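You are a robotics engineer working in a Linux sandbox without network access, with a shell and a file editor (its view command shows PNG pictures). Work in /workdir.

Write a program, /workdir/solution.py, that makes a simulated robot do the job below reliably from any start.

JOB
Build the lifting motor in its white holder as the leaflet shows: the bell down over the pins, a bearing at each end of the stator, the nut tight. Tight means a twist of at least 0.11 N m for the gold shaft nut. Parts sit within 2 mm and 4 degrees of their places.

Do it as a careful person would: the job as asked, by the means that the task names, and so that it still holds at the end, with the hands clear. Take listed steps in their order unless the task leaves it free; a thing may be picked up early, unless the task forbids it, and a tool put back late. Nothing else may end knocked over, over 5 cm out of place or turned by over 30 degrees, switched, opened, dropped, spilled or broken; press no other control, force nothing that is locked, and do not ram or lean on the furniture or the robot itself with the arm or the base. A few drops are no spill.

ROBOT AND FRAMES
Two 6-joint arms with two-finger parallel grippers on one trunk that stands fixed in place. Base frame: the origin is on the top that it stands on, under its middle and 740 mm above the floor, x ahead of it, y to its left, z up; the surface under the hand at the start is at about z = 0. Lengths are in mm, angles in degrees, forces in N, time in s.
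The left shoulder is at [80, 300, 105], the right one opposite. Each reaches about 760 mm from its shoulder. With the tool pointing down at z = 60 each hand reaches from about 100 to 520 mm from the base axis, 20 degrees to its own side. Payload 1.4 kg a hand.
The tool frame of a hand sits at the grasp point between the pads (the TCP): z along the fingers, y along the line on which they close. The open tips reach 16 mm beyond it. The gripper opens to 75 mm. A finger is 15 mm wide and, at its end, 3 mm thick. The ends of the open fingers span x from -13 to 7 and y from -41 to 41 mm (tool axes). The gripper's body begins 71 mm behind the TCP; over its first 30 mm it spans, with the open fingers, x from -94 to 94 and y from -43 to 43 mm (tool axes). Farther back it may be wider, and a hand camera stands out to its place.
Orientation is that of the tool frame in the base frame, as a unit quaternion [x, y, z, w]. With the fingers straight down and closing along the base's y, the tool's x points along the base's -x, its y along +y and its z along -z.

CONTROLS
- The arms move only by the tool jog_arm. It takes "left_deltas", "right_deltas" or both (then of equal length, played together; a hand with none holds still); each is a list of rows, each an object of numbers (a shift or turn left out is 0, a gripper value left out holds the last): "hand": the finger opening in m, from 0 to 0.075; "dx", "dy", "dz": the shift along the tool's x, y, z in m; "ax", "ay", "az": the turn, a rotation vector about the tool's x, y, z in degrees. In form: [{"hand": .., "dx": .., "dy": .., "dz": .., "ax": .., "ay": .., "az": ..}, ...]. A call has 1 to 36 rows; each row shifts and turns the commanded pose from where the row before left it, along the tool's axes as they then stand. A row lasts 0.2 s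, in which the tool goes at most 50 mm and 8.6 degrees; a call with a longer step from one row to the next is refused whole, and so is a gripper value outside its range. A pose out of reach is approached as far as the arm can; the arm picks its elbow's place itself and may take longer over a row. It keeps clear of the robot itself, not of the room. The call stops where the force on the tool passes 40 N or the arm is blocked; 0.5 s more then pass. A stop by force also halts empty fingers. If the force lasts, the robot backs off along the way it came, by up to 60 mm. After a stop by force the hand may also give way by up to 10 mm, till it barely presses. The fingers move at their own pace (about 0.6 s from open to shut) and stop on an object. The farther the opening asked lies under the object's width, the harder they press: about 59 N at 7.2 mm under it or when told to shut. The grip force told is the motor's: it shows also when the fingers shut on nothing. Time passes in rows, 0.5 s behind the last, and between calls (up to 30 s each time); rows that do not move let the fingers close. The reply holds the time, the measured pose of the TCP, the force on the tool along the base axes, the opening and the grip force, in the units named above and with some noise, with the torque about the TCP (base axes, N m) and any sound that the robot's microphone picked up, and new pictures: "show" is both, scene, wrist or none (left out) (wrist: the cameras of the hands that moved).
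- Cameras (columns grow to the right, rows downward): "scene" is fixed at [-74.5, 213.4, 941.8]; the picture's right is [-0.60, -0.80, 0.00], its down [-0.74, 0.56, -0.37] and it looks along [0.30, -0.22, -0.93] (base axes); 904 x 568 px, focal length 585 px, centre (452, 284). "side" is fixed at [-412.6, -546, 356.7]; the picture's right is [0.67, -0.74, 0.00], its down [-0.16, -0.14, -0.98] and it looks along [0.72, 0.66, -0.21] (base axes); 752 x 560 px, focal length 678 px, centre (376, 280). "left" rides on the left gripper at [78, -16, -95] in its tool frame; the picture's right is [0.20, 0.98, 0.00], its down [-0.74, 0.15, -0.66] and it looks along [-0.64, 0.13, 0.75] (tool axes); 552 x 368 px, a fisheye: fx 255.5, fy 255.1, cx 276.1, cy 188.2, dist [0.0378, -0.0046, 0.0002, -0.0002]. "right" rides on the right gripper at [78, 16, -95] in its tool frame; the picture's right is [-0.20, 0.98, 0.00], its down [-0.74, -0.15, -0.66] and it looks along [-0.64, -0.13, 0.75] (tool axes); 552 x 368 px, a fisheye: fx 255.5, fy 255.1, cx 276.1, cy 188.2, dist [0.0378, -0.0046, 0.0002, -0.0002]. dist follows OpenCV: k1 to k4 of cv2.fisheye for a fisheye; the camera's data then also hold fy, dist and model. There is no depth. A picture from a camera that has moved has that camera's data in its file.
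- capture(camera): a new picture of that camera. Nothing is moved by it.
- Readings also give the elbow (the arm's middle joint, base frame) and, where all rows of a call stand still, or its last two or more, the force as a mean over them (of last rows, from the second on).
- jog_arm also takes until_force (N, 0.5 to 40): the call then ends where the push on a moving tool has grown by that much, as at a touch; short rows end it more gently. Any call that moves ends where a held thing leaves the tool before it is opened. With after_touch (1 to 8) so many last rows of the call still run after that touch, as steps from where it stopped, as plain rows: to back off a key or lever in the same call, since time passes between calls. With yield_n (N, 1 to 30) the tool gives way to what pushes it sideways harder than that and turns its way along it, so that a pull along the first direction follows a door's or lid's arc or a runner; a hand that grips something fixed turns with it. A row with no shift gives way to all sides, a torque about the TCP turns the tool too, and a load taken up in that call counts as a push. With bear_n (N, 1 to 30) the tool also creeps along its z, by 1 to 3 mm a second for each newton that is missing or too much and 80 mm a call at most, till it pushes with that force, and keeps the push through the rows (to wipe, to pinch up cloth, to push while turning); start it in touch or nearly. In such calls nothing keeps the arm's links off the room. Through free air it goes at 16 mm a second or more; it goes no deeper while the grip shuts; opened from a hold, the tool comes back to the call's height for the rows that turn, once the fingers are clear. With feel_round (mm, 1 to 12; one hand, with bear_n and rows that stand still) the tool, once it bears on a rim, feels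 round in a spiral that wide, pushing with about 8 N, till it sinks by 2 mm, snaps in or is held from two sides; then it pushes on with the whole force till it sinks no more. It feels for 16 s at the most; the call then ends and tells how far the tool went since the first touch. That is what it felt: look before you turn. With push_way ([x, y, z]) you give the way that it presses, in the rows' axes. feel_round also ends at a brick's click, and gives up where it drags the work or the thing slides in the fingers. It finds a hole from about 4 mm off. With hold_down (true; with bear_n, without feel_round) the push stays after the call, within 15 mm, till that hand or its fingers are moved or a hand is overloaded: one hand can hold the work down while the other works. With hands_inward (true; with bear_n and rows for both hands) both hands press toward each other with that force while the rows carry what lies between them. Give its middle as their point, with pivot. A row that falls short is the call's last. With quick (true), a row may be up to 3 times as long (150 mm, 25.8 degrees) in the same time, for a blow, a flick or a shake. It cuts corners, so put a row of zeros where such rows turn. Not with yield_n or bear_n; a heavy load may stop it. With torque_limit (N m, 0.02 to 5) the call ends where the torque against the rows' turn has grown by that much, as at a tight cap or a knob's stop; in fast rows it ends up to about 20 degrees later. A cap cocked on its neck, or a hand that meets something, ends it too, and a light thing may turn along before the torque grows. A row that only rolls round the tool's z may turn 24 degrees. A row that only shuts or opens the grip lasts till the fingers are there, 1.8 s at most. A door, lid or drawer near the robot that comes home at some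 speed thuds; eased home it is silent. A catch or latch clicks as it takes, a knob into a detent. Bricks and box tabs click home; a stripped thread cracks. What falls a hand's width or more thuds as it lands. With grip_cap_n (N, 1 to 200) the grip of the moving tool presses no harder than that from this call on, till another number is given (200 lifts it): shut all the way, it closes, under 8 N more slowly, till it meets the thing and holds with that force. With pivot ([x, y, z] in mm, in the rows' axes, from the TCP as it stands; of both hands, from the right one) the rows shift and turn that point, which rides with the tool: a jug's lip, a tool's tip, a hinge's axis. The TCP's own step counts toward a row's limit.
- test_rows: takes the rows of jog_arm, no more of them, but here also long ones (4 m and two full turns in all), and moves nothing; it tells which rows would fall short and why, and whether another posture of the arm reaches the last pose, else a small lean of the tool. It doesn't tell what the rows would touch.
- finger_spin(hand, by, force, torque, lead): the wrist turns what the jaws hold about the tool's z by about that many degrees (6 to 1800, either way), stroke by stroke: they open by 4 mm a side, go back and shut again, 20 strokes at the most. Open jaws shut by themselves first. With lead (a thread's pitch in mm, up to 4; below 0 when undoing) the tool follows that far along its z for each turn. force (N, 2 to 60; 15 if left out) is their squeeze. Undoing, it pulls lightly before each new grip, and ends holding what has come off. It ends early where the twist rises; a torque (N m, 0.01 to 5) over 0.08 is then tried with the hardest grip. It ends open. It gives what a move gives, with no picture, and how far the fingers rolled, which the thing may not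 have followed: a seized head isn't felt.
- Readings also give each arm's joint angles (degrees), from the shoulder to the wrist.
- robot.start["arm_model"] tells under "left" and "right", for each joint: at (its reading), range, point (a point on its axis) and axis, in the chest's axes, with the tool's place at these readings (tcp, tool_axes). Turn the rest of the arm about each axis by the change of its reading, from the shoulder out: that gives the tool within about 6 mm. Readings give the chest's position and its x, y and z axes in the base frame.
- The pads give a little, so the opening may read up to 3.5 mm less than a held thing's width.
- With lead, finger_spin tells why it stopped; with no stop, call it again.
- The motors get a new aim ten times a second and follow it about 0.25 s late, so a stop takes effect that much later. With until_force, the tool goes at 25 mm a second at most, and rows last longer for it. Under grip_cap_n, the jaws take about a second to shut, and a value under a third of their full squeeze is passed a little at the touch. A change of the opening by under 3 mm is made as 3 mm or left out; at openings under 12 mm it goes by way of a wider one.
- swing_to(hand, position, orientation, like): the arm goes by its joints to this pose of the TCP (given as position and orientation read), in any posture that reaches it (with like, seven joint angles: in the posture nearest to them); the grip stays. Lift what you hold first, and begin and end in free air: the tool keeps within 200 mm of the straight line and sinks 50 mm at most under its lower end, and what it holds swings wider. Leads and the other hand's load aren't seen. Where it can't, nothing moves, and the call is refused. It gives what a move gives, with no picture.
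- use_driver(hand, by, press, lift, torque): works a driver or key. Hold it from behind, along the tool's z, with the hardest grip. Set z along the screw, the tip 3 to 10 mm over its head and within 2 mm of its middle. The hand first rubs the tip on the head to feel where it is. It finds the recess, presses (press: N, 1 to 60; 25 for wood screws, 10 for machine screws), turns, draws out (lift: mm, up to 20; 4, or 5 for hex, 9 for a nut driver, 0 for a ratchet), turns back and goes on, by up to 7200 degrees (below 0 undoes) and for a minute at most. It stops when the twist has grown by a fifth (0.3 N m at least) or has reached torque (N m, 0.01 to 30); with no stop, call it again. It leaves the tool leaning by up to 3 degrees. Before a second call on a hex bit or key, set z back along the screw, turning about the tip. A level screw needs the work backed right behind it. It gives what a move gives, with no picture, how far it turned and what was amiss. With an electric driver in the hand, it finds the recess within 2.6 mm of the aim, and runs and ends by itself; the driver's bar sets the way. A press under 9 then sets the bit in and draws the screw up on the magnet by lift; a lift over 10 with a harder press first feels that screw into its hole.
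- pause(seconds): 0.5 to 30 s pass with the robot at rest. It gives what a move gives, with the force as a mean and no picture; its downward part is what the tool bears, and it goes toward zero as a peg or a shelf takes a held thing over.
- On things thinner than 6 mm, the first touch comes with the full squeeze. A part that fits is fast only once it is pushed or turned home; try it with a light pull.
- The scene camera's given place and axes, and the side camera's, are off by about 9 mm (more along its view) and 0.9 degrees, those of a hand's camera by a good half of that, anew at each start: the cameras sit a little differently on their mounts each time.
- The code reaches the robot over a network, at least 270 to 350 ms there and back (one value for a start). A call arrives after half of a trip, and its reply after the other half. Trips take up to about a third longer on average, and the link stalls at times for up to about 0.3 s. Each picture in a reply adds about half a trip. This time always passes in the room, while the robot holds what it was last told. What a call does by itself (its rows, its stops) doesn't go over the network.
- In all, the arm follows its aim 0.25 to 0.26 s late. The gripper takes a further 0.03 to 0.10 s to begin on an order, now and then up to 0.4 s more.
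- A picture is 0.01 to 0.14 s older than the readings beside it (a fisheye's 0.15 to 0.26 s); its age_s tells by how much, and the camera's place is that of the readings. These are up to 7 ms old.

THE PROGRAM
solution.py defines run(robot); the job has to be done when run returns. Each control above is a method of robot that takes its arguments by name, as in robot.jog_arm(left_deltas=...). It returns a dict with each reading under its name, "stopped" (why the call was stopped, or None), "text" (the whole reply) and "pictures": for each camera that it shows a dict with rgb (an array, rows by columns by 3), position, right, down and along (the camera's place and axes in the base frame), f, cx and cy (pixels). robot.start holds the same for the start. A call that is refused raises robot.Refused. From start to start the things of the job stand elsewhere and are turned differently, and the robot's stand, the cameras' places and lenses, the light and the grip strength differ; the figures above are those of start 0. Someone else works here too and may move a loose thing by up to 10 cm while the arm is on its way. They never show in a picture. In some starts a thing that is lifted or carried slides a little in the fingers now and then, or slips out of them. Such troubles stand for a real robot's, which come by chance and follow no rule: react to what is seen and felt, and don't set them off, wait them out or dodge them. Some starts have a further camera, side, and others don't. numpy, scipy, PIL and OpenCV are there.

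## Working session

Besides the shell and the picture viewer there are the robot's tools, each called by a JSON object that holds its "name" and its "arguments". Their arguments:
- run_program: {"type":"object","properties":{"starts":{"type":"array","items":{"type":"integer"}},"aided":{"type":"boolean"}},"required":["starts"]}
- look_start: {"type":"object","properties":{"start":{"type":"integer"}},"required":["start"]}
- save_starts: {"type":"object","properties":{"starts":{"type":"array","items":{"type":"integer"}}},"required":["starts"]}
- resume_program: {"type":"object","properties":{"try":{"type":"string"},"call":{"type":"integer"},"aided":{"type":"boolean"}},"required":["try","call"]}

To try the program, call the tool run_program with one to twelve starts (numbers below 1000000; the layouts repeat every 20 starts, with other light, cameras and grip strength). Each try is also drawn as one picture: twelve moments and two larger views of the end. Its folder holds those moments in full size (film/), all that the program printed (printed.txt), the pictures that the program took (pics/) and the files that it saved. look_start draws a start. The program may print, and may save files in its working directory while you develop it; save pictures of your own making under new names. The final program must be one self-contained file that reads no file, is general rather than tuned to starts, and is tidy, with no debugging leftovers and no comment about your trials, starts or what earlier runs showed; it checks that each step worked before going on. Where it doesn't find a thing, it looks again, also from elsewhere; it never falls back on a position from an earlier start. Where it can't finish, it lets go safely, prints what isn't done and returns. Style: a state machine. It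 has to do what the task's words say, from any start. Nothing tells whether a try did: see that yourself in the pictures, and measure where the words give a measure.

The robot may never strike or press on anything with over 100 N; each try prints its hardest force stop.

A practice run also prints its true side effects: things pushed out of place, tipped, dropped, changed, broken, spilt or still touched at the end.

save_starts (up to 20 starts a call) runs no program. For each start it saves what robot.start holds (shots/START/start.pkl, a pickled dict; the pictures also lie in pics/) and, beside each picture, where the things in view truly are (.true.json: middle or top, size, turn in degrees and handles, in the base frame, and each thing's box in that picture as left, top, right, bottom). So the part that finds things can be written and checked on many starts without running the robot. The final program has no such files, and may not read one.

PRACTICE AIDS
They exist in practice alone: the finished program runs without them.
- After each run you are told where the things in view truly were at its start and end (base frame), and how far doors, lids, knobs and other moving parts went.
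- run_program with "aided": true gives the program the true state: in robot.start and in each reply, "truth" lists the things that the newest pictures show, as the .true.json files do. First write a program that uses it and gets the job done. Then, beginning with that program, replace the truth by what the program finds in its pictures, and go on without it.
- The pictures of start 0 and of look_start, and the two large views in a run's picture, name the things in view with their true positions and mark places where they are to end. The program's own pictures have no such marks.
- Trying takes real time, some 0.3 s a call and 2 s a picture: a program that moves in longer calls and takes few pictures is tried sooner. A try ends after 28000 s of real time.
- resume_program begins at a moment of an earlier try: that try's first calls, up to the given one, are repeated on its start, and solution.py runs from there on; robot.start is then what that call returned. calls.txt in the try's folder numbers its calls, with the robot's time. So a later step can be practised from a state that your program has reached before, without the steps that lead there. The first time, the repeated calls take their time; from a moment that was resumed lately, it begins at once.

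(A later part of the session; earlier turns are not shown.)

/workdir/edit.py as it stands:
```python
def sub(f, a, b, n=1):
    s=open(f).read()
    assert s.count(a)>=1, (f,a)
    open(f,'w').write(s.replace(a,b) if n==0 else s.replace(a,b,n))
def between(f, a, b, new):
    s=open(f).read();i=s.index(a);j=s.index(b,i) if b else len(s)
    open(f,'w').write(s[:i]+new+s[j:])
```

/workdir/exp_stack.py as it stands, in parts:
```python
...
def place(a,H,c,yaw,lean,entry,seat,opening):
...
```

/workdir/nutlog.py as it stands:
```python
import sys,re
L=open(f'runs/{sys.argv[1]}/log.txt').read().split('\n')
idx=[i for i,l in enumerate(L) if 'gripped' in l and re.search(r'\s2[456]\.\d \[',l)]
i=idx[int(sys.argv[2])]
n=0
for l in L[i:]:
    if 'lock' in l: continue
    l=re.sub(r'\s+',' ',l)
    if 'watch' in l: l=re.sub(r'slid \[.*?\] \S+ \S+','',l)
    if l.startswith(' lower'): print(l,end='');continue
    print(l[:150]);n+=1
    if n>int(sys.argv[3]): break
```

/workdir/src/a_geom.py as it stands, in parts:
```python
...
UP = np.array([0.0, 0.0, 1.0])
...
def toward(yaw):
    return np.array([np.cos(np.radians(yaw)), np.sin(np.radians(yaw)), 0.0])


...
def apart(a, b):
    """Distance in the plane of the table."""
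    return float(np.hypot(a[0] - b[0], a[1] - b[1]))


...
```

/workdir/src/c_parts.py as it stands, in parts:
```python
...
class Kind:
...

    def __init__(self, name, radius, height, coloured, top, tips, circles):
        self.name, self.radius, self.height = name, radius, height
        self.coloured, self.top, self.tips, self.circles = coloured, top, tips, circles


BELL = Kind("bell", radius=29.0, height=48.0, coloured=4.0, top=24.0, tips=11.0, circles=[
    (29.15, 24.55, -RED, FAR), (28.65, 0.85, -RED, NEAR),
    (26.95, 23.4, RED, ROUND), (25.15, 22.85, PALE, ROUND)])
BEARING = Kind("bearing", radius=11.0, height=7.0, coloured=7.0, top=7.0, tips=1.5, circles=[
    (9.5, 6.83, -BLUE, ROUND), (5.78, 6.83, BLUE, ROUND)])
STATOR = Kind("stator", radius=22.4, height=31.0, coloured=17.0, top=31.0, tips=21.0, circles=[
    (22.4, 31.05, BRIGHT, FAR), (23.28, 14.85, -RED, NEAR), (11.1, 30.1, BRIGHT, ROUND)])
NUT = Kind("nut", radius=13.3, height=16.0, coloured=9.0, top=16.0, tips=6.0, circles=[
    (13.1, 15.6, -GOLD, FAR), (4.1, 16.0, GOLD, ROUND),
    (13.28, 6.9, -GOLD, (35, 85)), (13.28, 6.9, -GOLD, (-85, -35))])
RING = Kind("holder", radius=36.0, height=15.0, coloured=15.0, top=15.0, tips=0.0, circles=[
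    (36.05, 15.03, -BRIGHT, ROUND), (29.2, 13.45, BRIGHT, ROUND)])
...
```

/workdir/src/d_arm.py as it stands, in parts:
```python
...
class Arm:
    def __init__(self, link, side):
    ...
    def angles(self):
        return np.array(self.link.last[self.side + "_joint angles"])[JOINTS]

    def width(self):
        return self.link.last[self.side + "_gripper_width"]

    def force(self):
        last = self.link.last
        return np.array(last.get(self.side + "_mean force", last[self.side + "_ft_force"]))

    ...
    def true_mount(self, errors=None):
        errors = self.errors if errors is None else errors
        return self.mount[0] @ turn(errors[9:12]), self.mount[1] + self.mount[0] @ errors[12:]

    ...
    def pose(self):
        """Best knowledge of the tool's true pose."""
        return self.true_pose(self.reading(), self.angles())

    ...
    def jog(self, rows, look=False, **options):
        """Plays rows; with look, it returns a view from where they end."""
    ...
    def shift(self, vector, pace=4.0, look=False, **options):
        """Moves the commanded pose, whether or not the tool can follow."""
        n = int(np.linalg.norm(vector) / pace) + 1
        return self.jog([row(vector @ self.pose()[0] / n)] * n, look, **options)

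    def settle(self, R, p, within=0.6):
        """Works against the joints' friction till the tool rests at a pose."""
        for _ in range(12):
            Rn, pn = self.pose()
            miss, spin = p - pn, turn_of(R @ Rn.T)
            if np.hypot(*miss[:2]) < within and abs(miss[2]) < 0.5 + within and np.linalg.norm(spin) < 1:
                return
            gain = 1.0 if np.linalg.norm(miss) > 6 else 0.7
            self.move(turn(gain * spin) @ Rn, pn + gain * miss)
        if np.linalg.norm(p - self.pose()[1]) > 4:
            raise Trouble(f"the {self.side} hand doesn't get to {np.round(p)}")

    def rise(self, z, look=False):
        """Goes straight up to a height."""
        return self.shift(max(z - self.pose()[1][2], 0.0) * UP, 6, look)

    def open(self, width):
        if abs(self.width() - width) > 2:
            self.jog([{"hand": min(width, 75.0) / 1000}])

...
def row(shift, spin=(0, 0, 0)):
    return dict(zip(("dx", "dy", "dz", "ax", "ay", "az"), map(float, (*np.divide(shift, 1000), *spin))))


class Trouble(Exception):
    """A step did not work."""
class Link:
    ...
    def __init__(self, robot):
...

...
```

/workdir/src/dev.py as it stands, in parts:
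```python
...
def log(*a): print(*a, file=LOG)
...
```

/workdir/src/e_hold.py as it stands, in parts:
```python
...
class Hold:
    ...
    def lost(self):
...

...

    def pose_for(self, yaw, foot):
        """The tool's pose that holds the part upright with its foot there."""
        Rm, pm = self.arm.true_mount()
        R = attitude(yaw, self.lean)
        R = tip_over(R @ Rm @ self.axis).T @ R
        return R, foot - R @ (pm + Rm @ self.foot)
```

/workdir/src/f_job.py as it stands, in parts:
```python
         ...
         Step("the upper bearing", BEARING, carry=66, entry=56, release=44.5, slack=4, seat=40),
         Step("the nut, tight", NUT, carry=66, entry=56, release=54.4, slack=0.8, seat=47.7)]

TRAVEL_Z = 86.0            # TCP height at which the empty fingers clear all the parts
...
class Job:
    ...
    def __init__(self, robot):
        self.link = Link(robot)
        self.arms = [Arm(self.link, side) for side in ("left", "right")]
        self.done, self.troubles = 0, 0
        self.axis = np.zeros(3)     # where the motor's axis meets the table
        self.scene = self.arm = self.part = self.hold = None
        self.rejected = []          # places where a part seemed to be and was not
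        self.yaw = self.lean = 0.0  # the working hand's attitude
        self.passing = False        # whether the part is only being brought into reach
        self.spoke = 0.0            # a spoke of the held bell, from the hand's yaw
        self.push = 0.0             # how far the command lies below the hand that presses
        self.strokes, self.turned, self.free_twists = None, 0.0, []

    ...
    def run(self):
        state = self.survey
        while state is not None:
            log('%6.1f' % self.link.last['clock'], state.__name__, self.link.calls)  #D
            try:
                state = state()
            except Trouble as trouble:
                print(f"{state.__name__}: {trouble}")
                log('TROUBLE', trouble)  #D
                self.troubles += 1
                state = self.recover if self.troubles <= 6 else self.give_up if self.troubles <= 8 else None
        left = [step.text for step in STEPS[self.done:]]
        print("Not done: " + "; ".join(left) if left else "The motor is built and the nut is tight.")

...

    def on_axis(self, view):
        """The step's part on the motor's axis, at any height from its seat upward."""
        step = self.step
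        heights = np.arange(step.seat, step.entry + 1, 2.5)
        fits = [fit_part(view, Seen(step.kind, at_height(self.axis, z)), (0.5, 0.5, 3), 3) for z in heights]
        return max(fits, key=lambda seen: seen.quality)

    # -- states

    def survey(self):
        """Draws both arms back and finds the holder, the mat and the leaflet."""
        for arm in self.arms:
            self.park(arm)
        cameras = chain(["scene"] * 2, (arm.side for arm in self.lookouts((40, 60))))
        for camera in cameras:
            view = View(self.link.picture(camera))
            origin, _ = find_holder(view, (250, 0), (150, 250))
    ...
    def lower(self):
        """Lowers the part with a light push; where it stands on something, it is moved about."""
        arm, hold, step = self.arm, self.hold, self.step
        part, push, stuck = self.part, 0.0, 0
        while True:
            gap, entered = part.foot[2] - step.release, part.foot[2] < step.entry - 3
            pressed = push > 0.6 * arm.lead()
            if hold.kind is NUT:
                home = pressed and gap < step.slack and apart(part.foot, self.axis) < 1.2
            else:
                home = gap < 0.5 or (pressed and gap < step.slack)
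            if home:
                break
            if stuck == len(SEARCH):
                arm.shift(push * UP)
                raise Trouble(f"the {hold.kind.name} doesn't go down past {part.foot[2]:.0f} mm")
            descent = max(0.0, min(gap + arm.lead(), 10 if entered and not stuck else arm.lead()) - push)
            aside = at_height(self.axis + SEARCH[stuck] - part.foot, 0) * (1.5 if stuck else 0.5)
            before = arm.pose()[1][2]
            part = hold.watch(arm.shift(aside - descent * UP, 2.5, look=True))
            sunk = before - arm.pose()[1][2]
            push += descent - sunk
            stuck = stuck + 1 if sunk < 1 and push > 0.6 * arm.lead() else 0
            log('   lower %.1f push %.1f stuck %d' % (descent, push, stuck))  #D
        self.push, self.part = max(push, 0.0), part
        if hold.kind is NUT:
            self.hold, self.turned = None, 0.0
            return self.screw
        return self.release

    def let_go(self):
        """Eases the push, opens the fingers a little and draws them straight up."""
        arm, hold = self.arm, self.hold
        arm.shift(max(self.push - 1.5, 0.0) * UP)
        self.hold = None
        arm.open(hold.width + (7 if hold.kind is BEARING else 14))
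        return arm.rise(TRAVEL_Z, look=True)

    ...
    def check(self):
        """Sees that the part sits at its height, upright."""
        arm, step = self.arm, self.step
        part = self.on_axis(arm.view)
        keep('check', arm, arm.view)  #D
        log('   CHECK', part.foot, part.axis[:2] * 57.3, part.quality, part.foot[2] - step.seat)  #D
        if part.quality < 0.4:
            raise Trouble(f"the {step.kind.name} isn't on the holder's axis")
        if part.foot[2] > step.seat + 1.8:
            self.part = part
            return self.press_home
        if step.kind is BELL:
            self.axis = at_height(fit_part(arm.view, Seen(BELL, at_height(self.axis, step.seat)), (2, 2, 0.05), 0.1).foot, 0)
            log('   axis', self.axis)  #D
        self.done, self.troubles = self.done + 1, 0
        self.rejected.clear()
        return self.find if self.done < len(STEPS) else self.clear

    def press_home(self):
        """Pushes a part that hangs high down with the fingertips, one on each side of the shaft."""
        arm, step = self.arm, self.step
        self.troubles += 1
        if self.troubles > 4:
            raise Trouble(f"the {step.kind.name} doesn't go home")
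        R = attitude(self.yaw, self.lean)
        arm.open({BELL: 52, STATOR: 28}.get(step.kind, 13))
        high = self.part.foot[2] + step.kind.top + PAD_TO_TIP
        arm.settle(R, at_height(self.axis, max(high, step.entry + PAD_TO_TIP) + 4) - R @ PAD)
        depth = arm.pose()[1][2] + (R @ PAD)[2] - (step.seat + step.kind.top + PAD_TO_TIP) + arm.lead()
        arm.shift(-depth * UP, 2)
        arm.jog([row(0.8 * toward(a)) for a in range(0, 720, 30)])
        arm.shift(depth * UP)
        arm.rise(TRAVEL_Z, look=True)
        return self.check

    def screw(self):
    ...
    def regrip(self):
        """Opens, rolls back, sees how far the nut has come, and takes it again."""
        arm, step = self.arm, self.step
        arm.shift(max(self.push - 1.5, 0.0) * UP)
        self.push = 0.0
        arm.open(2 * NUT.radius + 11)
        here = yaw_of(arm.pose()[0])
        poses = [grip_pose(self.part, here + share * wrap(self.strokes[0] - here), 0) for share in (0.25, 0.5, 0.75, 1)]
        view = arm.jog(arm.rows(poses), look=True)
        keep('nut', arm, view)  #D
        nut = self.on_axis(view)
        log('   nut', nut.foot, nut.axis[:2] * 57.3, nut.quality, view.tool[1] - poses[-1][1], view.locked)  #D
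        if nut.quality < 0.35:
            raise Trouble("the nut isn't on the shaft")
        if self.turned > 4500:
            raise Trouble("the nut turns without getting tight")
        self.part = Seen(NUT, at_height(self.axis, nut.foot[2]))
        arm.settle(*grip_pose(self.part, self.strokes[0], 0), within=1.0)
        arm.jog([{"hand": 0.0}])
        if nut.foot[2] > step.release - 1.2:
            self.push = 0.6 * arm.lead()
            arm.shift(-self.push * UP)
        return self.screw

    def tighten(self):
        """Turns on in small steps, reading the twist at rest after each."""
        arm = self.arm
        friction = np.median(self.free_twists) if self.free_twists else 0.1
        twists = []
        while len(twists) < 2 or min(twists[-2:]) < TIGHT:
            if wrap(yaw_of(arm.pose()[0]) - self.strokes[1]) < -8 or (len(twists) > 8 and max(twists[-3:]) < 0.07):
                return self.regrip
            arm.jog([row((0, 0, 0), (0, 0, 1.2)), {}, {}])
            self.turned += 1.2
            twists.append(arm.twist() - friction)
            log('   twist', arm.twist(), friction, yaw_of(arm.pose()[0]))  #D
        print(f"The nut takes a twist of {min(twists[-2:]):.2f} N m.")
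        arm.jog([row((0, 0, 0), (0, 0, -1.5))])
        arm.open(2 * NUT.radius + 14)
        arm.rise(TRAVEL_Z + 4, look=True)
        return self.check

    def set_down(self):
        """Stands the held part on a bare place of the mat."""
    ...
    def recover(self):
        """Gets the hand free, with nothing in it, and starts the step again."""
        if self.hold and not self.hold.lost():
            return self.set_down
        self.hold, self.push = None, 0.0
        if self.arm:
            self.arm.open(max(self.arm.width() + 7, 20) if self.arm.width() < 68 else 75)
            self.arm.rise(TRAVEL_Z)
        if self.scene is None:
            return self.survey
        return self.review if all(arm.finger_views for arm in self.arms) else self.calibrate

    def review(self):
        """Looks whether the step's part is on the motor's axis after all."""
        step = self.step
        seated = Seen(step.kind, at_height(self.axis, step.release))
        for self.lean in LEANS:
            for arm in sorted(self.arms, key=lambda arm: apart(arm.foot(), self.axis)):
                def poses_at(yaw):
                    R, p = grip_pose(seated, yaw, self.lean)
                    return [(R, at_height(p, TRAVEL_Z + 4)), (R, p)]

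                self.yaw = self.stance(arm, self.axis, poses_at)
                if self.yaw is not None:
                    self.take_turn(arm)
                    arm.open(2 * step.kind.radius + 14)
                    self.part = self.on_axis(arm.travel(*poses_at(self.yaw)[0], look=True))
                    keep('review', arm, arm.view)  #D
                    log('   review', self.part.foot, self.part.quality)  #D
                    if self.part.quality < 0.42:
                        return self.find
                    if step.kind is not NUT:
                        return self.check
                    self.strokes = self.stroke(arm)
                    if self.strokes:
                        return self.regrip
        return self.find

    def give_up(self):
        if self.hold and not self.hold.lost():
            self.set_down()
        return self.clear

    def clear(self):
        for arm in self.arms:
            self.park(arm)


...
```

```bash
cd /workdir && cat > tr.py <<'EOF'
import sys,re,glob
for f in sorted(glob.glob(f'runs/{sys.argv[1]}/log.txt')):
    L=[re.sub(r'\s+',' ',l) for l in open(f).read().split('\n') if 'lock' not in l or 'TROUBLE' in l]
    b,a=int(sys.argv[2]),int(sys.argv[3]);pat=sys.argv[4] if len(sys.argv)>4 else 'TROUBLE'
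    for i,l in enumerate(L):
        if re.search(pat,l): print('==',f);print('\n'.join(x[:170] for x in L[max(i-b,0):i+a]))
EOF
python3 tr.py 017_start9 7 10; python3 tr.py 017_start8 10 12; python3 tr.py 017_start4 6 10 'left the tool'; python3 tr.py '017*' 1 1 SLID
```

```text
== runs/017_start9/log.txt
 70.9 grip 36
 pre [-86.86 145.35 0.01] 0.81875 [ 0.86 -0.72 -1.56] True
 pre [-86.94 145.48 -0.01] 0.775 [-0.02 0.21 -0.58] True
 gripped [-86.95 145.37 -0.01] 0.69375 56.2 [-86.96 145.5 25.38]
 watch [-86.95 145.37 -0.01] [0.12 0.11] still 0.01 0.71 slid [-0. 0.01 -0.07] 0.3 0.71 [-0.16 -0.33 0.2 ] 56.2
 84.3 lift 48
 watch [-87.22 144.91 8.79] [0.41 0.7 ] still 0.02 0.69 slid [ 0.03 0.03 -0.12] 0.3 0.71 [-0.52 -0.89 -2.1 ] 56.2
TROUBLE the right hand was stopped in row 8 (right hand): the held thing left the tool; the commanded pose is now the measured one
 90.3 recover 50
 93.4 review 52
 review [ 0.59 0.3 15.21] 0.09375
 98.1 find 55
 found [(array([-73.1, 146.8, 0. ]), 0.94)]
 102.9 plan 58
 plan right lean 0 yaw 0.0 30.537155254463084 [0. 0. 8.]
 102.9 approach 60
 near [(array([-73.7, 146.8, 0. ]), 0.94)] True
== runs/017_start9/log.txt
 259.8 grip 161
 pre [ -60.76 -118.42 -0.09] 0.806060606060606 [ 1.21 -1.05 0.1 ] True
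 pre [ -60.7 -118.53 -0.14] 0.806060606060606 [ 0.64 -3.3 -3.71] True
 gripped [ -59.23 -116.58 -0.15] 0.8181818181818182 42.8 [ -61.06 -118.33 35.51]
 watch [ -59.23 -116.58 -0.15] [-0.02 -0.23] still 0.00 0.82 slid [-0.28 -0.02 0.35] -0.1 0.82 [-1. 0.21 0.06] 42.8
 269.6 lift 169
 watch [ -58.25 -116.58 10.83] [ 0.37 -0.23] still 0.02 0.83 slid [-0.25 -0.02 0.31] 0.0 0.84 [-1.23 -0.24 -3.39] 42.8
TROUBLE the right hand was stopped in row 7 (right hand): the held thing left the tool; the commanded pose is now the measured one
 274.8 recover 171
 277.2 review 173
 review [-0.19 1.88 19.76] 0.2727272727272727
 282.6 find 176
 found [(array([ -63. , -127.2, 0. ]), 0.93)]
 287.9 plan 179
 plan right lean 0 yaw -40.0 30.596374587091457 [ 0.36 0.54 15. ]
 287.9 approach 181
 near [(array([ -62.9, -127.3, -0. ]), 0.92)] True
== runs/017_start8/log.txt
 watch [ 55.65 209.14 19.99] [0.03 0.06] still 0.02 0.62 slid [ 0.5 -0.04 -0.63] -0.5 0.70 [-1.23 0.51 0.21] 20.6
 145.5 lift 94
 watch [ 53.87 210.35 28.12] [ 0.71 -0.39] still 0.62 0.70 slid [ 1.21 0.22 -1.77] 0.8 0.69 [-0.05 0.37 -1.59] 20.6
 watch [ 55.69 209.03 59.52] [ 0.73 -0.41] still 0.30 0.62 slid [ 0.87 0.08 -1.11] 1.2 0.66 [-0.08 0.57 -1.91] 20.6
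 150.7 carry 96
 watch [ 3.71 1.21 70.08] [-0.15 -0.38] still 0.38 0.62 slid [ 0.81 0.11 -1.1 ] 0.2 0.56 [-2.6 5.34 -2.73] 20.6
 154.5 align 98
 watch [ 1.39 0.39 61.98] [-0.25 -0.03] still 0.50 0.56 slid [ 0.62 0.15 -0.83] 0.7 0.48 [ 5.1 -7.8 2.1] 20.3
 watch [ 0.03 1.01 59.9 ] [-0.21 -0.05] still 0.37 0.66 slid [ 0.51 0.16 -0.66] 0.7 0.61 [ 1.3 -1.5 0.7] 20.3
 watch [-0.6 -0.57 59.8 ] [0.05 0.18] still 0.18 0.66 slid [-0.18 0.16 0.22] -0.1 0.69 [0.6 0.2 0.6] 20.6
TROUBLE the left hand doesn't get to [-1. 3. 75.]
 177.7 recover 122
 177.7 set_down 122
 watch [ 36.45 121.13 67.91] [-0.18 0.11] still 0.41 0.64 slid [ 0.97 0.11 -1.44] 1.0 0.66 [ 0.31 -1.24 0. ] 20.6
 watch [ 42.53 126.85 15.02] [-0.44 0.23] still 0.23 0.67 slid [ 0.63 0.05 -0.98] 1.2 0.69 [ 0.01 -1.62 1.17] 20.6
 192.5 find 131
 found [(array([ 53.1, 309.9, 20. ]), 1.0), (array([ 36.5, 126. , 20. ]), 0.98), (array([ 43.1, 127. , 0. ]), 1.0), (array([ 59.8, 314.7, 0. ]), 1.0)]
 197.6 plan 134
 plan left lean 15 yaw 0.0 -62.96898532308844 [ 0.13 0.23 17.5 ]
 197.6 approach 138
 near [(array([ 53.1, 310. , 20. ]), 1.0)] True
 204.1 grip 140
== runs/017_start4/log.txt
 gripped [-22.84 123.3 -0.01] 0.80625 56.4 [-23.23 123.93 25.84]
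 watch [-22.84 123.3 -0.01] [ 0.24 -0.04] still 0.00 0.81 slid [-0.06 0.03 0.04] 0.3 0.79 [ 0.42 -0.2 0.81] 56.4
 78.0 lift 42
 watch [-23.31 123.58 8.08] [ 0.5 -0.36] still 0.07 0.78 slid [ 0.06 0.03 -0.07] 0.3 0.78 [-0.84 1.18 -2.12] 56.4
 watch [-22.38 121.2 38.91] [ 0.54 -0.41] still 0.04 0.78 slid [-0.11 0.01 0.09] 0.2 0.77 [-0.16 1.35 -2.52] 56.4
 83.3 carry 44
TROUBLE the left hand was stopped in row 5 (left hand): the held thing left the tool; the commanded pose is now the measured one
 86.2 recover 46
 89.1 review 48
 review [ 0.53 0.32 12.74] 0.15625
 98.1 find 62
 found [(array([-41.9, 97. , 0. ]), 0.93)]
 106.4 plan 65
 plan right lean 0 yaw 0.0 50.207849742042484 [0. 0. 8.]
 106.4 approach 67
 near [(array([-42.7, 96.8, 0.1]), 0.91)] True
== runs/017_start4/log.txt
 watch [ 0.46 -1.31 17.64] [0.07 0.14] still 1.39 0.64 slid [1.22 0.04 0.58] -0.6 0.70 [-1.5 -1.1 -1.4] 56.7
 SLID
== runs/017_start4/log.txt
 watch [-0.67 -0.76 45.22] [-0.52 0.11] still 0.78 0.41 slid [ 0.98 -0.33 -1.53] -5.3 0.52 [ 1.22 -2.34 1.01] 20.5
 SLID
== runs/017_start4/log.txt
 watch [-0.59 0.39 31.23] [1.97 4.75] still 1.07 0.34 slid [ 0.99 -0.26 -2.51] 0.8 0.41 [ 1.14 -1.32 1.07] 20.5
 SLID
== runs/017_start7/log.txt
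 watch [ 39.52 127.14 64.95] [-0.09 -0.08] still 2.30 0.57 slid [-1.17 -0.1 -1.67] 0.7 0.62 [-5.15 -7.18 -5.13] 25.4
 SLID
== runs/017_start9/log.txt
 watch [-0.05 0.27 55.55] [0.34 0.06] still 0.71 0.62 slid [-0.06 -0.06 1.07] -1.1 0.68 [-1.48 0.52 2.01] 25.5
 SLID
```

```bash
cd /workdir && python3 - <<'EOF'
from edit import *
f='src/d_arm.py'
sub(f,'''            gain = 1.0 if np.linalg.norm(miss) > 6 else 0.7
''','''            log('        settle', miss, spin, self.angles(), self.force())  #D
            gain = 1.0 if np.linalg.norm(miss) > 6 else 0.7
''')
sub(f,'''    def open(self, width):''','''    def stir(self, radius):
        """Moves the commanded pose twice round a small level circle."""
        step = np.radians(30) * radius
        self.jog([row(step * toward(angle) @ self.pose()[0]) for angle in range(0, 720, 30)])

    def open(self, width):''')
f='src/e_hold.py'
sub(f,'''    def pose_for(''','''    def place(self):
        """Where the part's foot is now."""
        (R, p), (Rm, pm) = self.arm.pose(), self.arm.true_mount()
        return p + R @ (pm + Rm @ self.foot)

    def pose_for(''')
f='src/f_job.py'
sub(f,'release=54.4, slack=0.8, seat=47.7','release=54.4, slack=3, seat=47.7')
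sub(f,'''                home = pressed and gap < step.slack and apart(part.foot, self.axis) < 1.2
''','''                home = pressed and gap < step.slack and apart(part.foot, self.axis) < 0.7 + 0.1 * stuck
''')
sub(f,'''        if part.foot[2] > step.seat + 1.8:
            self.part = part
            return self.press_home
''','''        if part.foot[2] > step.seat + 1.8:
            self.part, self.pushes = part, self.pushes + 1
            if step.kind is NUT or self.pushes > 6:
                raise Trouble(f"the {step.kind.name} stands {part.foot[2] - step.seat:.0f} mm too high")
            return self.press_home if self.pushes % 3 else self.take_again
''')
sub(f,'''        self.done, self.troubles = self.done + 1, 0
''','''        self.done, self.troubles, self.pushes = self.done + 1, 0, 0
''')
sub(f,'''        self.done, self.troubles = 0, 0
''','''        self.done = 0               # steps finished
        self.troubles, self.pushes = 0, 0
''')
sub(f,'''        self.troubles += 1
        if self.troubles > 4:
            raise Trouble(f"the {step.kind.name} doesn't go home")
''','')
sub(f,'''        arm.jog([row(0.8 * toward(a)) for a in range(0, 720, 30)])
        arm.shift(depth * UP)
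        arm.rise(TRAVEL_Z, look=True)
        return self.check
''','''        arm.stir(1.5)
        arm.shift(depth * UP)
        arm.rise(TRAVEL_Z, look=True)
        return self.check

    def take_again(self):
        """A part that won't go home is lifted off, to be put on anew."""
        self.arm.open(self.step.kind.opening)
        self.passing = False
        return self.grip
''')
sub(f,"arm.open(hold.width + (7 if hold.kind is BEARING else 14))","arm.open(hold.kind.opening)")
sub(f,"arm.open(2 * NUT.radius + 11)","arm.open(NUT.opening)")
sub(f,"arm.open(2 * NUT.radius + 14)","arm.open(NUT.opening)")
sub(f,"arm.open(2 * step.kind.radius + 14)","arm.open(step.kind.opening)")
sub(f,'''            arm.shift(-self.push * UP)
        return self.screw''','''            arm.shift(-self.push * UP)
            if self.turned > 700:
                arm.stir(2.5)
        return self.screw''')
sub(f,'''        if self.hold and not self.hold.lost():
            return self.set_down
        self.hold, self.push = None, 0.0
        if self.arm:
            self.arm.open(max(self.arm.width() + 7, 20) if self.arm.width() < 68 else 75)
''','''        if self.hold and not self.hold.lost() and not self.is_on_shaft():
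            return self.set_down
        self.hold, self.push = None, 0.0
        if self.arm:
            self.arm.open(max(self.arm.width(), self.step.kind.opening))
''')
sub(f,'''        if self.hold and not self.hold.lost():
            self.set_down()
        return self.clear
''','''        state = self.recover()
        return self.clear if state != self.set_down else state() and self.clear
''')
sub(f,'''    # -- states
''','''    def is_on_shaft(self):
        """Whether the held part is so far on that pulling it off might lift the motor."""
        foot, step = self.hold.place(), self.step
        return step.kind is not BELL and apart(foot, self.axis) < 4 and foot[2] < step.entry + (1.5 if step.kind is NUT else -3)

    # -- states
''')
between(f,'    def give_up(self):','    def clear(self):','''    def give_up(self):
        if self.recover() == self.set_down:
            self.set_down()
        return self.clear

''')
f='src/c_parts.py'
sub(f,"def __init__(self, name, radius, height, coloured, top, tips, circles):\n        self.name, self.radius, self.height = name, radius, height","def __init__(self, name, radius, opening, coloured, top, tips, circles):\n        self.name, self.radius, self.opening = name, radius, opening")
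sub(f,"height=48.0","opening=70.0");sub(f,"height=7.0","opening=28.0");sub(f,"height=31.0","opening=58.0");sub(f,"height=16.0","opening=37.0");sub(f,"height=15.0","opening=0.0")
EOF
grep -n "\.height" src/*.py; sed -i "s/if 'lock' not in l or/if ('lock' not in l and 'settle' not in l) or/" tr.py; sed -i "s/if 'lock' in l: continue/if 'lock' in l or 'settle' in l: continue/" nutlog.py; ./build.sh dev
cat runs/017*/log.txt | grep ' lock ' | awk '{n++; if($2=="True")s++; if($3<=40||$4<=0.55||$5>=15){f[$2]++} else {if($5>4)b++; if($5>8)c++; if($3<80)d++}} END{print n,s,f["False"],f["True"],b,c,d}'
```

```text
982    1  
```

{"name": "run_program", "arguments": {"starts": [7,13,14,15,16,17,18,19,24,29]}}

```text
start 7: the program ran to its end; ended at 714 s after 406 calls; force stops 0; side effects: none; picture: runs/018_start7/film.png
truly, at the start (base frame, mm): red motor bell middle [198.0, -22.0, 24.0], turned -55.0 degrees; ball bearing middle [263.0, 216.0, 24.0], turned -68.0 degrees; wound stator middle [311.0, -303.0, 16.0], turned 137.0 degrees; ball bearing middle [301.0, 124.0, 24.0], turned -68.0 degrees; gold shaft nut middle [282.0, 170.0, 28.0], turned 112.0 degrees; bearing peg board middle [282.0, 170.0, 13.0], turned -68.0 degrees; leaflet middle [545.0, -119.0, 133.0], turned -89.0 degrees; spring clamp middle [581.0, 389.0, 13.0], turned 125.0 degrees; green cell middle [334.0, -511.0, 41.0], turned 90.0 degrees; green cell middle [334.0, -557.0, 41.0], turned 90.0 degrees; wooden cell rack middle [334.0, -580.0, 15.0], turned -90.0 degrees; green cell middle [334.0, -603.0, 41.0], turned 90.0 degrees; green cell middle [334.0, -649.0, 41.0], turned 90.0 degrees; silver thumb nut middle [254.0, -645.0, 8.0], turned 90.0 degrees
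truly, at the end (base frame, mm): red motor bell middle [284.0, -110.0, 32.0], turned -104.0 degrees; ball bearing middle [284.0, -110.0, 19.0], turned -106.0 degrees; wound stator middle [284.0, -110.0, 31.0], turned 160.0 degrees; ball bearing middle [284.0, -110.0, 43.0], turned -109.0 degrees; gold shaft nut middle [284.0, -110.0, 56.0], turned 106.0 degrees; green cell middle [334.0, -511.0, 41.0], turned 90.0 degrees; bearing peg board middle [282.0, 170.0, 13.0], turned -68.0 degrees; green cell middle [334.0, -557.0, 41.0], turned 90.0 degrees; wooden cell rack middle [334.0, -580.0, 15.0], turned -90.0 degrees; green cell middle [334.0, -603.0, 41.0], turned 90.0 degrees; silver thumb nut middle [254.0, -645.0, 8.0], turned 90.0 degrees; green cell middle [334.0, -649.0, 41.0], turned 90.0 degrees; spring clamp middle [581.0, 389.0, 13.0], turned 125.0 degrees; white pack shell middle [299.0, -780.0, 49.0], turned -90.0 degrees
The nut takes a twist of 0.34 N m.
The motor is built and the nut is tight.

start 13: the program ran to its end; ended at 842 s after 455 calls; force stops 0; side effects: none; picture: runs/018_start13/film.png
truly, at the start (base frame, mm): red motor bell middle [241.0, -9.0, 24.0], turned -116.0 degrees; ball bearing middle [269.0, 198.0, 24.0], turned -120.0 degrees; wound stator middle [345.0, -227.0, 16.0], turned -76.0 degrees; ball bearing middle [219.0, 111.0, 24.0], turned -120.0 degrees; gold shaft nut middle [244.0, 154.0, 28.0], turned 60.0 degrees; leaflet middle [564.0, -272.0, 133.0], turned -74.0 degrees; bearing peg board middle [244.0, 154.0, 13.0], turned -120.0 degrees; spring clamp middle [581.0, 389.0, 13.0], turned 125.0 degrees; green cell middle [334.0, -511.0, 41.0], turned 90.0 degrees; green cell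 middle [334.0, -557.0, 41.0], turned 90.0 degrees; wooden cell rack middle [334.0, -580.0, 15.0], turned -90.0 degrees; green cell middle [334.0, -603.0, 41.0], turned 90.0 degrees; green cell middle [334.0, -649.0, 41.0], turned 90.0 degrees; silver thumb nut middle [254.0, -645.0, 8.0], turned 90.0 degrees
truly, at the end (base frame, mm): red motor bell middle [284.0, -110.0, 32.0], turned -164.0 degrees; ball bearing middle [284.0, -110.0, 19.0], turned -174.0 degrees; wound stator middle [284.0, -110.0, 31.0], turned -48.0 degrees; ball bearing middle [284.0, -110.0, 43.0], turned 109.0 degrees; gold shaft nut middle [284.0, -110.0, 56.0], turned 141.0 degrees; green cell middle [334.0, -511.0, 41.0], turned 90.0 degrees; green cell middle [334.0, -557.0, 41.0], turned 90.0 degrees; bearing peg board middle [244.0, 154.0, 13.0], turned -120.0 degrees; wooden cell rack middle [334.0, -580.0, 15.0], turned -90.0 degrees; green cell middle [334.0, -603.0, 41.0], turned 90.0 degrees; green cell middle [334.0, -649.0, 41.0], turned 90.0 degrees; spring clamp middle [581.0, 389.0, 13.0], turned 125.0 degrees; white pack shell middle [299.0, -780.0, 49.0], turned -90.0 degrees; leaflet middle [564.0, -272.0, 133.0], turned -74.0 degrees
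The nut takes a twist of 0.29 N m.
The motor is built and the nut is tight.

start 14: the program ran to its end; ended at 684 s after 366 calls; force stops 0; side effects: none; picture: runs/018_start14/film.png
truly, at the start (base frame, mm): red motor bell middle [206.0, 138.0, 24.0], turned -20.0 degrees; ball bearing middle [429.0, 263.0, 24.0], turned -122.0 degrees; wound stator middle [199.0, -169.0, 16.0], turned -14.0 degrees; ball bearing middle [376.0, 178.0, 24.0], turned -122.0 degrees; gold shaft nut middle [403.0, 220.0, 28.0], turned 58.0 degrees; bearing peg board middle [403.0, 220.0, 13.0], turned -122.0 degrees; green cell middle [284.0, -411.0, 41.0], turned 90.0 degrees; green cell middle [284.0, -457.0, 41.0], turned 90.0 degrees; wooden cell rack middle [284.0, -480.0, 15.0], turned -90.0 degrees; green cell middle [284.0, -503.0, 41.0], turned 90.0 degrees; leaflet middle [466.0, -113.0, 133.0], turned -82.0 degrees; spring clamp middle [531.0, 489.0, 13.0], turned 125.0 degrees; green cell middle [284.0, -549.0, 41.0], turned 90.0 degrees; silver thumb nut middle [204.0, -545.0, 8.0], turned 90.0 degrees; white pack shell middle [249.0, -680.0, 49.0], turned -90.0 degrees; leaflet middle [538.0, -680.0, 133.0], turned -90.0 degrees
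truly, at the end (base frame, mm): red motor bell middle [234.0, -10.0, 32.0], turned -44.0 degrees; ball bearing middle [234.0, -10.0, 43.0], turned 166.0 degrees; wound stator middle [234.0, -9.0, 31.0], turned -13.0 degrees; ball bearing middle [234.0, -10.0, 19.0], turned 121.0 degrees; gold shaft nut middle [234.0, -10.0, 56.0], turned 54.0 degrees; green cell middle [284.0, -411.0, 41.0], turned 90.0 degrees; green cell middle [284.0, -457.0, 41.0], turned 90.0 degrees; green cell middle [284.0, -503.0, 41.0], turned 90.0 degrees; wooden cell rack middle [284.0, -480.0, 15.0], turned -90.0 degrees; silver thumb nut middle [204.0, -545.0, 8.0], turned 90.0 degrees; bearing peg board middle [403.0, 221.0, 13.0], turned -122.0 degrees; white pack shell middle [249.0, -680.0, 49.0], turned -90.0 degrees; spring clamp middle [531.0, 489.0, 13.0], turned 125.0 degrees; leaflet middle [466.0, -113.0, 133.0], turned -82.0 degrees; leaflet middle [538.0, -680.0, 133.0], turned -90.0 degrees
The nut takes a twist of 0.25 N m.
The motor is built and the nut is tight.

start 15: the program ran to its end; ended at 672 s after 371 calls; force stops 0; side effects: none; picture: runs/018_start15/film.png
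truly, at the start (base frame, mm): red motor bell middle [94.0, 69.0, 24.0], turned 40.0 degrees; ball bearing middle [311.0, 198.0, 24.0], turned -78.0 degrees; wound stator middle [238.0, -139.0, 16.0], turned -123.0 degrees; ball bearing middle [332.0, 100.0, 24.0], turned -78.0 degrees; gold shaft nut middle [321.0, 149.0, 28.0], turned 102.0 degrees; green cell middle [284.0, -361.0, 41.0], turned 90.0 degrees; green cell middle [284.0, -407.0, 41.0], turned 90.0 degrees; bearing peg board middle [321.0, 149.0, 13.0], turned -78.0 degrees; wooden cell rack middle [284.0, -430.0, 15.0], turned -90.0 degrees; green cell middle [284.0, -453.0, 41.0], turned 90.0 degrees; green cell middle [284.0, -499.0, 41.0], turned 90.0 degrees; spring clamp middle [531.0, 539.0, 13.0], turned 125.0 degrees; silver thumb nut middle [204.0, -495.0, 8.0], turned 90.0 degrees; leaflet middle [559.0, 3.0, 133.0], turned -88.0 degrees; leaflet middle [538.0, -630.0, 133.0], turned -90.0 degrees; white pack shell middle [249.0, -630.0, 49.0], turned -90.0 degrees
truly, at the end (base frame, mm): red motor bell middle [234.0, 40.0, 32.0], turned 16.0 degrees; ball bearing middle [234.0, 40.0, 19.0], turned -130.0 degrees; wound stator middle [234.0, 40.0, 31.0], turned -79.0 degrees; ball bearing middle [234.0, 40.0, 43.0], turned -108.0 degrees; gold shaft nut middle [234.0, 40.0, 56.0], turned 115.0 degrees; green cell middle [284.0, -361.0, 41.0], turned 90.0 degrees; green cell middle [284.0, -407.0, 41.0], turned 90.0 degrees; green cell middle [284.0, -453.0, 41.0], turned 90.0 degrees; wooden cell rack middle [284.0, -430.0, 15.0], turned -90.0 degrees; green cell middle [284.0, -499.0, 41.0], turned 90.0 degrees; silver thumb nut middle [204.0, -495.0, 8.0], turned 90.0 degrees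; white pack shell middle [249.0, -630.0, 49.0], turned -90.0 degrees; bearing peg board middle [321.0, 149.0, 13.0], turned -78.0 degrees; spring clamp middle [531.0, 539.0, 13.0], turned 125.0 degrees; leaflet middle [538.0, -630.0, 133.0], turned -90.0 degrees
The nut takes a twist of 0.28 N m.
The motor is built and the nut is tight.

start 16: the program ran to its end; ended at 827 s after 478 calls; force stops 0; side effects: none; picture: runs/018_start16/film.png
truly, at the start (base frame, mm): red motor bell middle [116.0, -3.0, 24.0], turned -12.0 degrees; ball bearing middle [389.0, 192.0, 24.0], turned -87.0 degrees; wound stator middle [78.0, -85.0, 16.0], turned -170.0 degrees; ball bearing middle [395.0, 92.0, 24.0], turned -87.0 degrees; gold shaft nut middle [392.0, 142.0, 28.0], turned 93.0 degrees; green cell middle [284.0, -411.0, 41.0], turned 90.0 degrees; bearing peg board middle [392.0, 142.0, 13.0], turned -87.0 degrees; green cell middle [284.0, -457.0, 41.0], turned 90.0 degrees; leaflet middle [565.0, -128.0, 133.0], turned -86.0 degrees; wooden cell rack middle [284.0, -480.0, 15.0], turned -90.0 degrees; green cell middle [284.0, -503.0, 41.0], turned 90.0 degrees; spring clamp middle [531.0, 489.0, 13.0], turned 125.0 degrees; green cell middle [284.0, -549.0, 41.0], turned 90.0 degrees; silver thumb nut middle [204.0, -545.0, 8.0], turned 90.0 degrees; leaflet middle [538.0, -680.0, 133.0], turned -90.0 degrees; white pack shell middle [249.0, -680.0, 49.0], turned -90.0 degrees
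truly, at the end (base frame, mm): red motor bell middle [234.0, -10.0, 32.0], turned -44.0 degrees; wound stator middle [234.0, -11.0, 31.0], turned -152.0 degrees; ball bearing middle [234.0, -10.0, 43.0], turned -71.0 degrees; gold shaft nut middle [234.0, -10.0, 56.0], turned 38.0 degrees; green cell middle [284.0, -411.0, 41.0], turned 90.0 degrees; green cell middle [284.0, -457.0, 41.0], turned 90.0 degrees; green cell middle [284.0, -503.0, 41.0], turned 90.0 degrees; wooden cell rack middle [284.0, -480.0, 15.0], turned -90.0 degrees; green cell middle [284.0, -549.0, 41.0], turned 90.0 degrees; silver thumb nut middle [204.0, -545.0, 8.0], turned 90.0 degrees; white pack shell middle [249.0, -680.0, 49.0], turned -90.0 degrees; bearing peg board middle [392.0, 142.0, 13.0], turned -86.0 degrees; spring clamp middle [531.0, 489.0, 13.0], turned 125.0 degrees; leaflet middle [565.0, -128.0, 133.0], turned -86.0 degrees; leaflet middle [538.0, -680.0, 133.0], turned -90.0 degrees
grip: the bearing is no longer between the fingers
grip: the bearing is no longer between the fingers
The nut takes a twist of 0.23 N m.
The motor is built and the nut is tight.

start 17: the program ran to its end; ended at 686 s after 381 calls; force stops 0; side effects: none; picture: runs/018_start17/film.png
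truly, at the start (base frame, mm): red motor bell middle [125.0, 53.0, 24.0], turned 148.0 degrees; ball bearing middle [370.0, 83.0, 24.0], turned -110.0 degrees; wound stator middle [77.0, -141.0, 16.0], turned 128.0 degrees; ball bearing middle [336.0, -11.0, 24.0], turned -110.0 degrees; gold shaft nut middle [353.0, 36.0, 28.0], turned 70.0 degrees; spring clamp middle [531.0, 389.0, 13.0], turned 125.0 degrees; leaflet middle [581.0, -129.0, 133.0], turned -91.0 degrees; green cell middle [284.0, -511.0, 41.0], turned 90.0 degrees; bearing peg board middle [353.0, 36.0, 13.0], turned -110.0 degrees; green cell middle [284.0, -557.0, 41.0], turned 90.0 degrees; wooden cell rack middle [284.0, -580.0, 15.0], turned -90.0 degrees; green cell middle [284.0, -603.0, 41.0], turned 90.0 degrees; green cell middle [284.0, -649.0, 41.0], turned 90.0 degrees; silver thumb nut middle [204.0, -645.0, 8.0], turned 90.0 degrees
truly, at the end (base frame, mm): red motor bell middle [234.0, -110.0, 32.0], turned 76.0 degrees; ball bearing middle [234.0, -110.0, 19.0], turned 121.0 degrees; wound stator middle [234.0, -110.0, 31.0], turned 115.0 degrees; ball bearing middle [234.0, -110.0, 43.0], turned -130.0 degrees; gold shaft nut middle [234.0, -110.0, 56.0], turned -151.0 degrees; green cell middle [284.0, -511.0, 41.0], turned 90.0 degrees; green cell middle [284.0, -557.0, 41.0], turned 90.0 degrees; wooden cell rack middle [284.0, -580.0, 15.0], turned -90.0 degrees; green cell middle [284.0, -603.0, 41.0], turned 90.0 degrees; silver thumb nut middle [204.0, -645.0, 8.0], turned 90.0 degrees; green cell middle [284.0, -649.0, 41.0], turned 90.0 degrees; bearing peg board middle [352.0, 35.0, 13.0], turned -110.0 degrees; spring clamp middle [531.0, 389.0, 13.0], turned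 125.0 degrees; white pack shell middle [249.0, -780.0, 49.0], turned -90.0 degrees
The nut takes a twist of 0.23 N m.
The motor is built and the nut is tight.

start 18: the program ran to its end; ended at 702 s after 379 calls; force stops 0; side effects: none; picture: runs/018_start18/film.png
truly, at the start (base frame, mm): red motor bell middle [258.0, 139.0, 24.0], turned -83.0 degrees; ball bearing middle [313.0, 318.0, 24.0], turned -110.0 degrees; wound stator middle [122.0, -105.0, 16.0], turned -3.0 degrees; ball bearing middle [279.0, 224.0, 24.0], turned -110.0 degrees; gold shaft nut middle [296.0, 271.0, 28.0], turned 70.0 degrees; bearing peg board middle [296.0, 271.0, 13.0], turned -110.0 degrees; green cell middle [334.0, -411.0, 41.0], turned 90.0 degrees; leaflet middle [500.0, -145.0, 133.0], turned -83.0 degrees; green cell middle [334.0, -457.0, 41.0], turned 90.0 degrees; wooden cell rack middle [334.0, -480.0, 15.0], turned -90.0 degrees; green cell middle [334.0, -503.0, 41.0], turned 90.0 degrees; green cell middle [334.0, -549.0, 41.0], turned 90.0 degrees; spring clamp middle [581.0, 489.0, 13.0], turned 125.0 degrees; silver thumb nut middle [254.0, -545.0, 8.0], turned 90.0 degrees; white pack shell middle [299.0, -680.0, 49.0], turned -90.0 degrees; leaflet middle [588.0, -680.0, 133.0], turned -90.0 degrees
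truly, at the end (base frame, mm): red motor bell middle [284.0, -10.0, 32.0], turned -104.0 degrees; ball bearing middle [284.0, -10.0, 43.0], turned 168.0 degrees; wound stator middle [284.0, -10.0, 31.0], turned -20.0 degrees; ball bearing middle [284.0, -10.0, 19.0], turned -166.0 degrees; gold shaft nut middle [284.0, -10.0, 56.0], turned 57.0 degrees; green cell middle [334.0, -411.0, 41.0], turned 90.0 degrees; green cell middle [334.0, -457.0, 41.0], turned 90.0 degrees; green cell middle [334.0, -503.0, 41.0], turned 90.0 degrees; wooden cell rack middle [334.0, -480.0, 15.0], turned -90.0 degrees; silver thumb nut middle [254.0, -545.0, 8.0], turned 90.0 degrees; green cell middle [334.0, -549.0, 41.0], turned 90.0 degrees; bearing peg board middle [295.0, 271.0, 13.0], turned -110.0 degrees; white pack shell middle [299.0, -680.0, 49.0], turned -90.0 degrees; leaflet middle [500.0, -145.0, 133.0], turned -83.0 degrees; spring clamp middle [581.0, 489.0, 13.0], turned 125.0 degrees; leaflet middle [588.0, -680.0, 133.0], turned -90.0 degrees
The nut takes a twist of 0.23 N m.
The motor is built and the nut is tight.

start 19: the program ran to its end; ended at 723 s after 433 calls; force stops 0; side effects: none; picture: runs/018_start19/film.png
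truly, at the start (base frame, mm): red motor bell middle [222.0, 96.0, 24.0], turned 135.0 degrees; ball bearing middle [346.0, 260.0, 24.0], turned -105.0 degrees; wound stator middle [142.0, -184.0, 16.0], turned -125.0 degrees; ball bearing middle [320.0, 164.0, 24.0], turned -105.0 degrees; gold shaft nut middle [333.0, 212.0, 28.0], turned 75.0 degrees; bearing peg board middle [333.0, 212.0, 13.0], turned -105.0 degrees; green cell middle [334.0, -411.0, 41.0], turned 90.0 degrees; green cell middle [334.0, -457.0, 41.0], turned 90.0 degrees; wooden cell rack middle [334.0, -480.0, 15.0], turned -90.0 degrees; green cell middle [334.0, -503.0, 41.0], turned 90.0 degrees; green cell middle [334.0, -549.0, 41.0], turned 90.0 degrees; spring clamp middle [581.0, 489.0, 13.0], turned 125.0 degrees; silver thumb nut middle [254.0, -545.0, 8.0], turned 90.0 degrees; leaflet middle [550.0, 22.0, 133.0], turned -100.0 degrees; white pack shell middle [299.0, -680.0, 49.0], turned -90.0 degrees; leaflet middle [588.0, -680.0, 133.0], turned -90.0 degrees
truly, at the end (base frame, mm): red motor bell middle [284.0, -10.0, 32.0], turned 136.0 degrees; ball bearing middle [284.0, -10.0, 19.0], turned -166.0 degrees; wound stator middle [284.0, -9.0, 31.0], turned -100.0 degrees; ball bearing middle [284.0, -10.0, 43.0], turned -137.0 degrees; gold shaft nut middle [284.0, -10.0, 56.0], turned 81.0 degrees; green cell middle [334.0, -411.0, 41.0], turned 90.0 degrees; green cell middle [334.0, -457.0, 41.0], turned 90.0 degrees; green cell middle [334.0, -503.0, 41.0], turned 90.0 degrees; wooden cell rack middle [334.0, -480.0, 15.0], turned -90.0 degrees; green cell middle [334.0, -549.0, 41.0], turned 90.0 degrees; bearing peg board middle [333.0, 212.0, 13.0], turned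 -105.0 degrees; white pack shell middle [299.0, -680.0, 49.0], turned -90.0 degrees; spring clamp middle [581.0, 489.0, 13.0], turned 125.0 degrees
The nut takes a twist of 0.38 N m.
The motor is built and the nut is tight.

start 24: the program ran to its end; ended at 756 s after 389 calls; force stops 0; side effects: none; picture: runs/018_start24/film.png
truly, at the start (base frame, mm): red motor bell middle [262.0, 63.0, 24.0], turned 8.0 degrees; ball bearing middle [319.0, 258.0, 24.0], turned -122.0 degrees; wound stator middle [160.0, -202.0, 16.0], turned -153.0 degrees; ball bearing middle [265.0, 174.0, 24.0], turned -122.0 degrees; gold shaft nut middle [292.0, 216.0, 28.0], turned 58.0 degrees; bearing peg board middle [292.0, 216.0, 13.0], turned -122.0 degrees; green cell middle [334.0, -461.0, 41.0], turned 90.0 degrees; green cell middle [334.0, -507.0, 41.0], turned 90.0 degrees; leaflet middle [561.0, -100.0, 133.0], turned -91.0 degrees; spring clamp middle [581.0, 439.0, 13.0], turned 125.0 degrees; wooden cell rack middle [334.0, -530.0, 15.0], turned -90.0 degrees; green cell middle [334.0, -553.0, 41.0], turned 90.0 degrees; green cell middle [334.0, -599.0, 41.0], turned 90.0 degrees; silver thumb nut middle [254.0, -595.0, 8.0], turned 90.0 degrees
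truly, at the end (base frame, mm): red motor bell middle [284.0, -60.0, 32.0], turned -44.0 degrees; ball bearing middle [284.0, -60.0, 19.0], turned 94.0 degrees; wound stator middle [284.0, -60.0, 31.0], turned -124.0 degrees; ball bearing middle [284.0, -60.0, 43.0], turned 115.0 degrees; gold shaft nut middle [284.0, -60.0, 56.0], turned 55.0 degrees; green cell middle [334.0, -461.0, 41.0], turned 90.0 degrees; bearing peg board middle [292.0, 216.0, 13.0], turned -122.0 degrees; green cell middle [334.0, -507.0, 41.0], turned 90.0 degrees; green cell middle [334.0, -553.0, 41.0], turned 90.0 degrees; silver thumb nut middle [254.0, -595.0, 8.0], turned 90.0 degrees; wooden cell rack middle [334.0, -530.0, 15.0], turned -90.0 degrees; green cell middle [334.0, -599.0, 41.0], turned 90.0 degrees; white pack shell middle [299.0, -730.0, 49.0], turned -90.0 degrees; spring clamp middle [581.0, 439.0, 13.0], turned 125.0 degrees
The nut takes a twist of 0.34 N m.
The motor is built and the nut is tight.

start 29: the program ran to its end; ended at 317 s after 204 calls; force stops 0; side effects: lift bell is still touched; picture: runs/018_start29/film.png
truly, at the start (base frame, mm): red motor bell middle [197.0, -14.0, 24.0], turned 141.0 degrees; ball bearing middle [326.0, 132.0, 24.0], turned -106.0 degrees; wound stator middle [223.0, -278.0, 16.0], turned 103.0 degrees; ball bearing middle [298.0, 36.0, 24.0], turned -106.0 degrees; gold shaft nut middle [312.0, 84.0, 28.0], turned 74.0 degrees; leaflet middle [608.0, -286.0, 133.0], turned -98.0 degrees; spring clamp middle [581.0, 339.0, 13.0], turned 125.0 degrees; bearing peg board middle [312.0, 84.0, 13.0], turned -106.0 degrees; green cell middle [334.0, -561.0, 41.0], turned 90.0 degrees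; green cell middle [334.0, -607.0, 41.0], turned 90.0 degrees; wooden cell rack middle [334.0, -630.0, 15.0], turned -90.0 degrees; green cell middle [334.0, -653.0, 41.0], turned 90.0 degrees; green cell middle [334.0, -699.0, 41.0], turned 90.0 degrees; silver thumb nut middle [254.0, -695.0, 8.0], turned 90.0 degrees
truly, at the end (base frame, mm): red motor bell middle [200.0, -429.0, 146.0], turned 23.0 degrees; ball bearing middle [326.0, 132.0, 24.0], turned -106.0 degrees; wound stator middle [223.0, -278.0, 16.0], turned 103.0 degrees; ball bearing middle [298.0, 36.0, 24.0], turned -106.0 degrees; gold shaft nut middle [312.0, 84.0, 28.0], turned 74.0 degrees; green cell middle [334.0, -561.0, 41.0], turned 90.0 degrees; green cell middle [334.0, -607.0, 41.0], turned 90.0 degrees; bearing peg board middle [312.0, 84.0, 13.0], turned -106.0 degrees; wooden cell rack middle [334.0, -630.0, 15.0], turned -90.0 degrees; green cell middle [334.0, -653.0, 41.0], turned 90.0 degrees; silver thumb nut middle [254.0, -695.0, 8.0], turned 90.0 degrees; green cell middle [334.0, -699.0, 41.0], turned 90.0 degrees; spring clamp middle [581.0, 339.0, 13.0], turned 125.0 degrees; leaflet middle [608.0, -286.0, 133.0], turned -98.0 degrees; white pack shell middle [299.0, -830.0, 49.0], turned -90.0 degrees
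align: the bell slipped out of the fingers
find: no bell is to be seen
find: no bell is to be seen
find: no bell is to be seen
find: no bell is to be seen
find: no bell is to be seen
find: no bell is to be seen
Not done: the bell over the pins; the lower bearing; the stator; the upper bearing; the nut, tight
```

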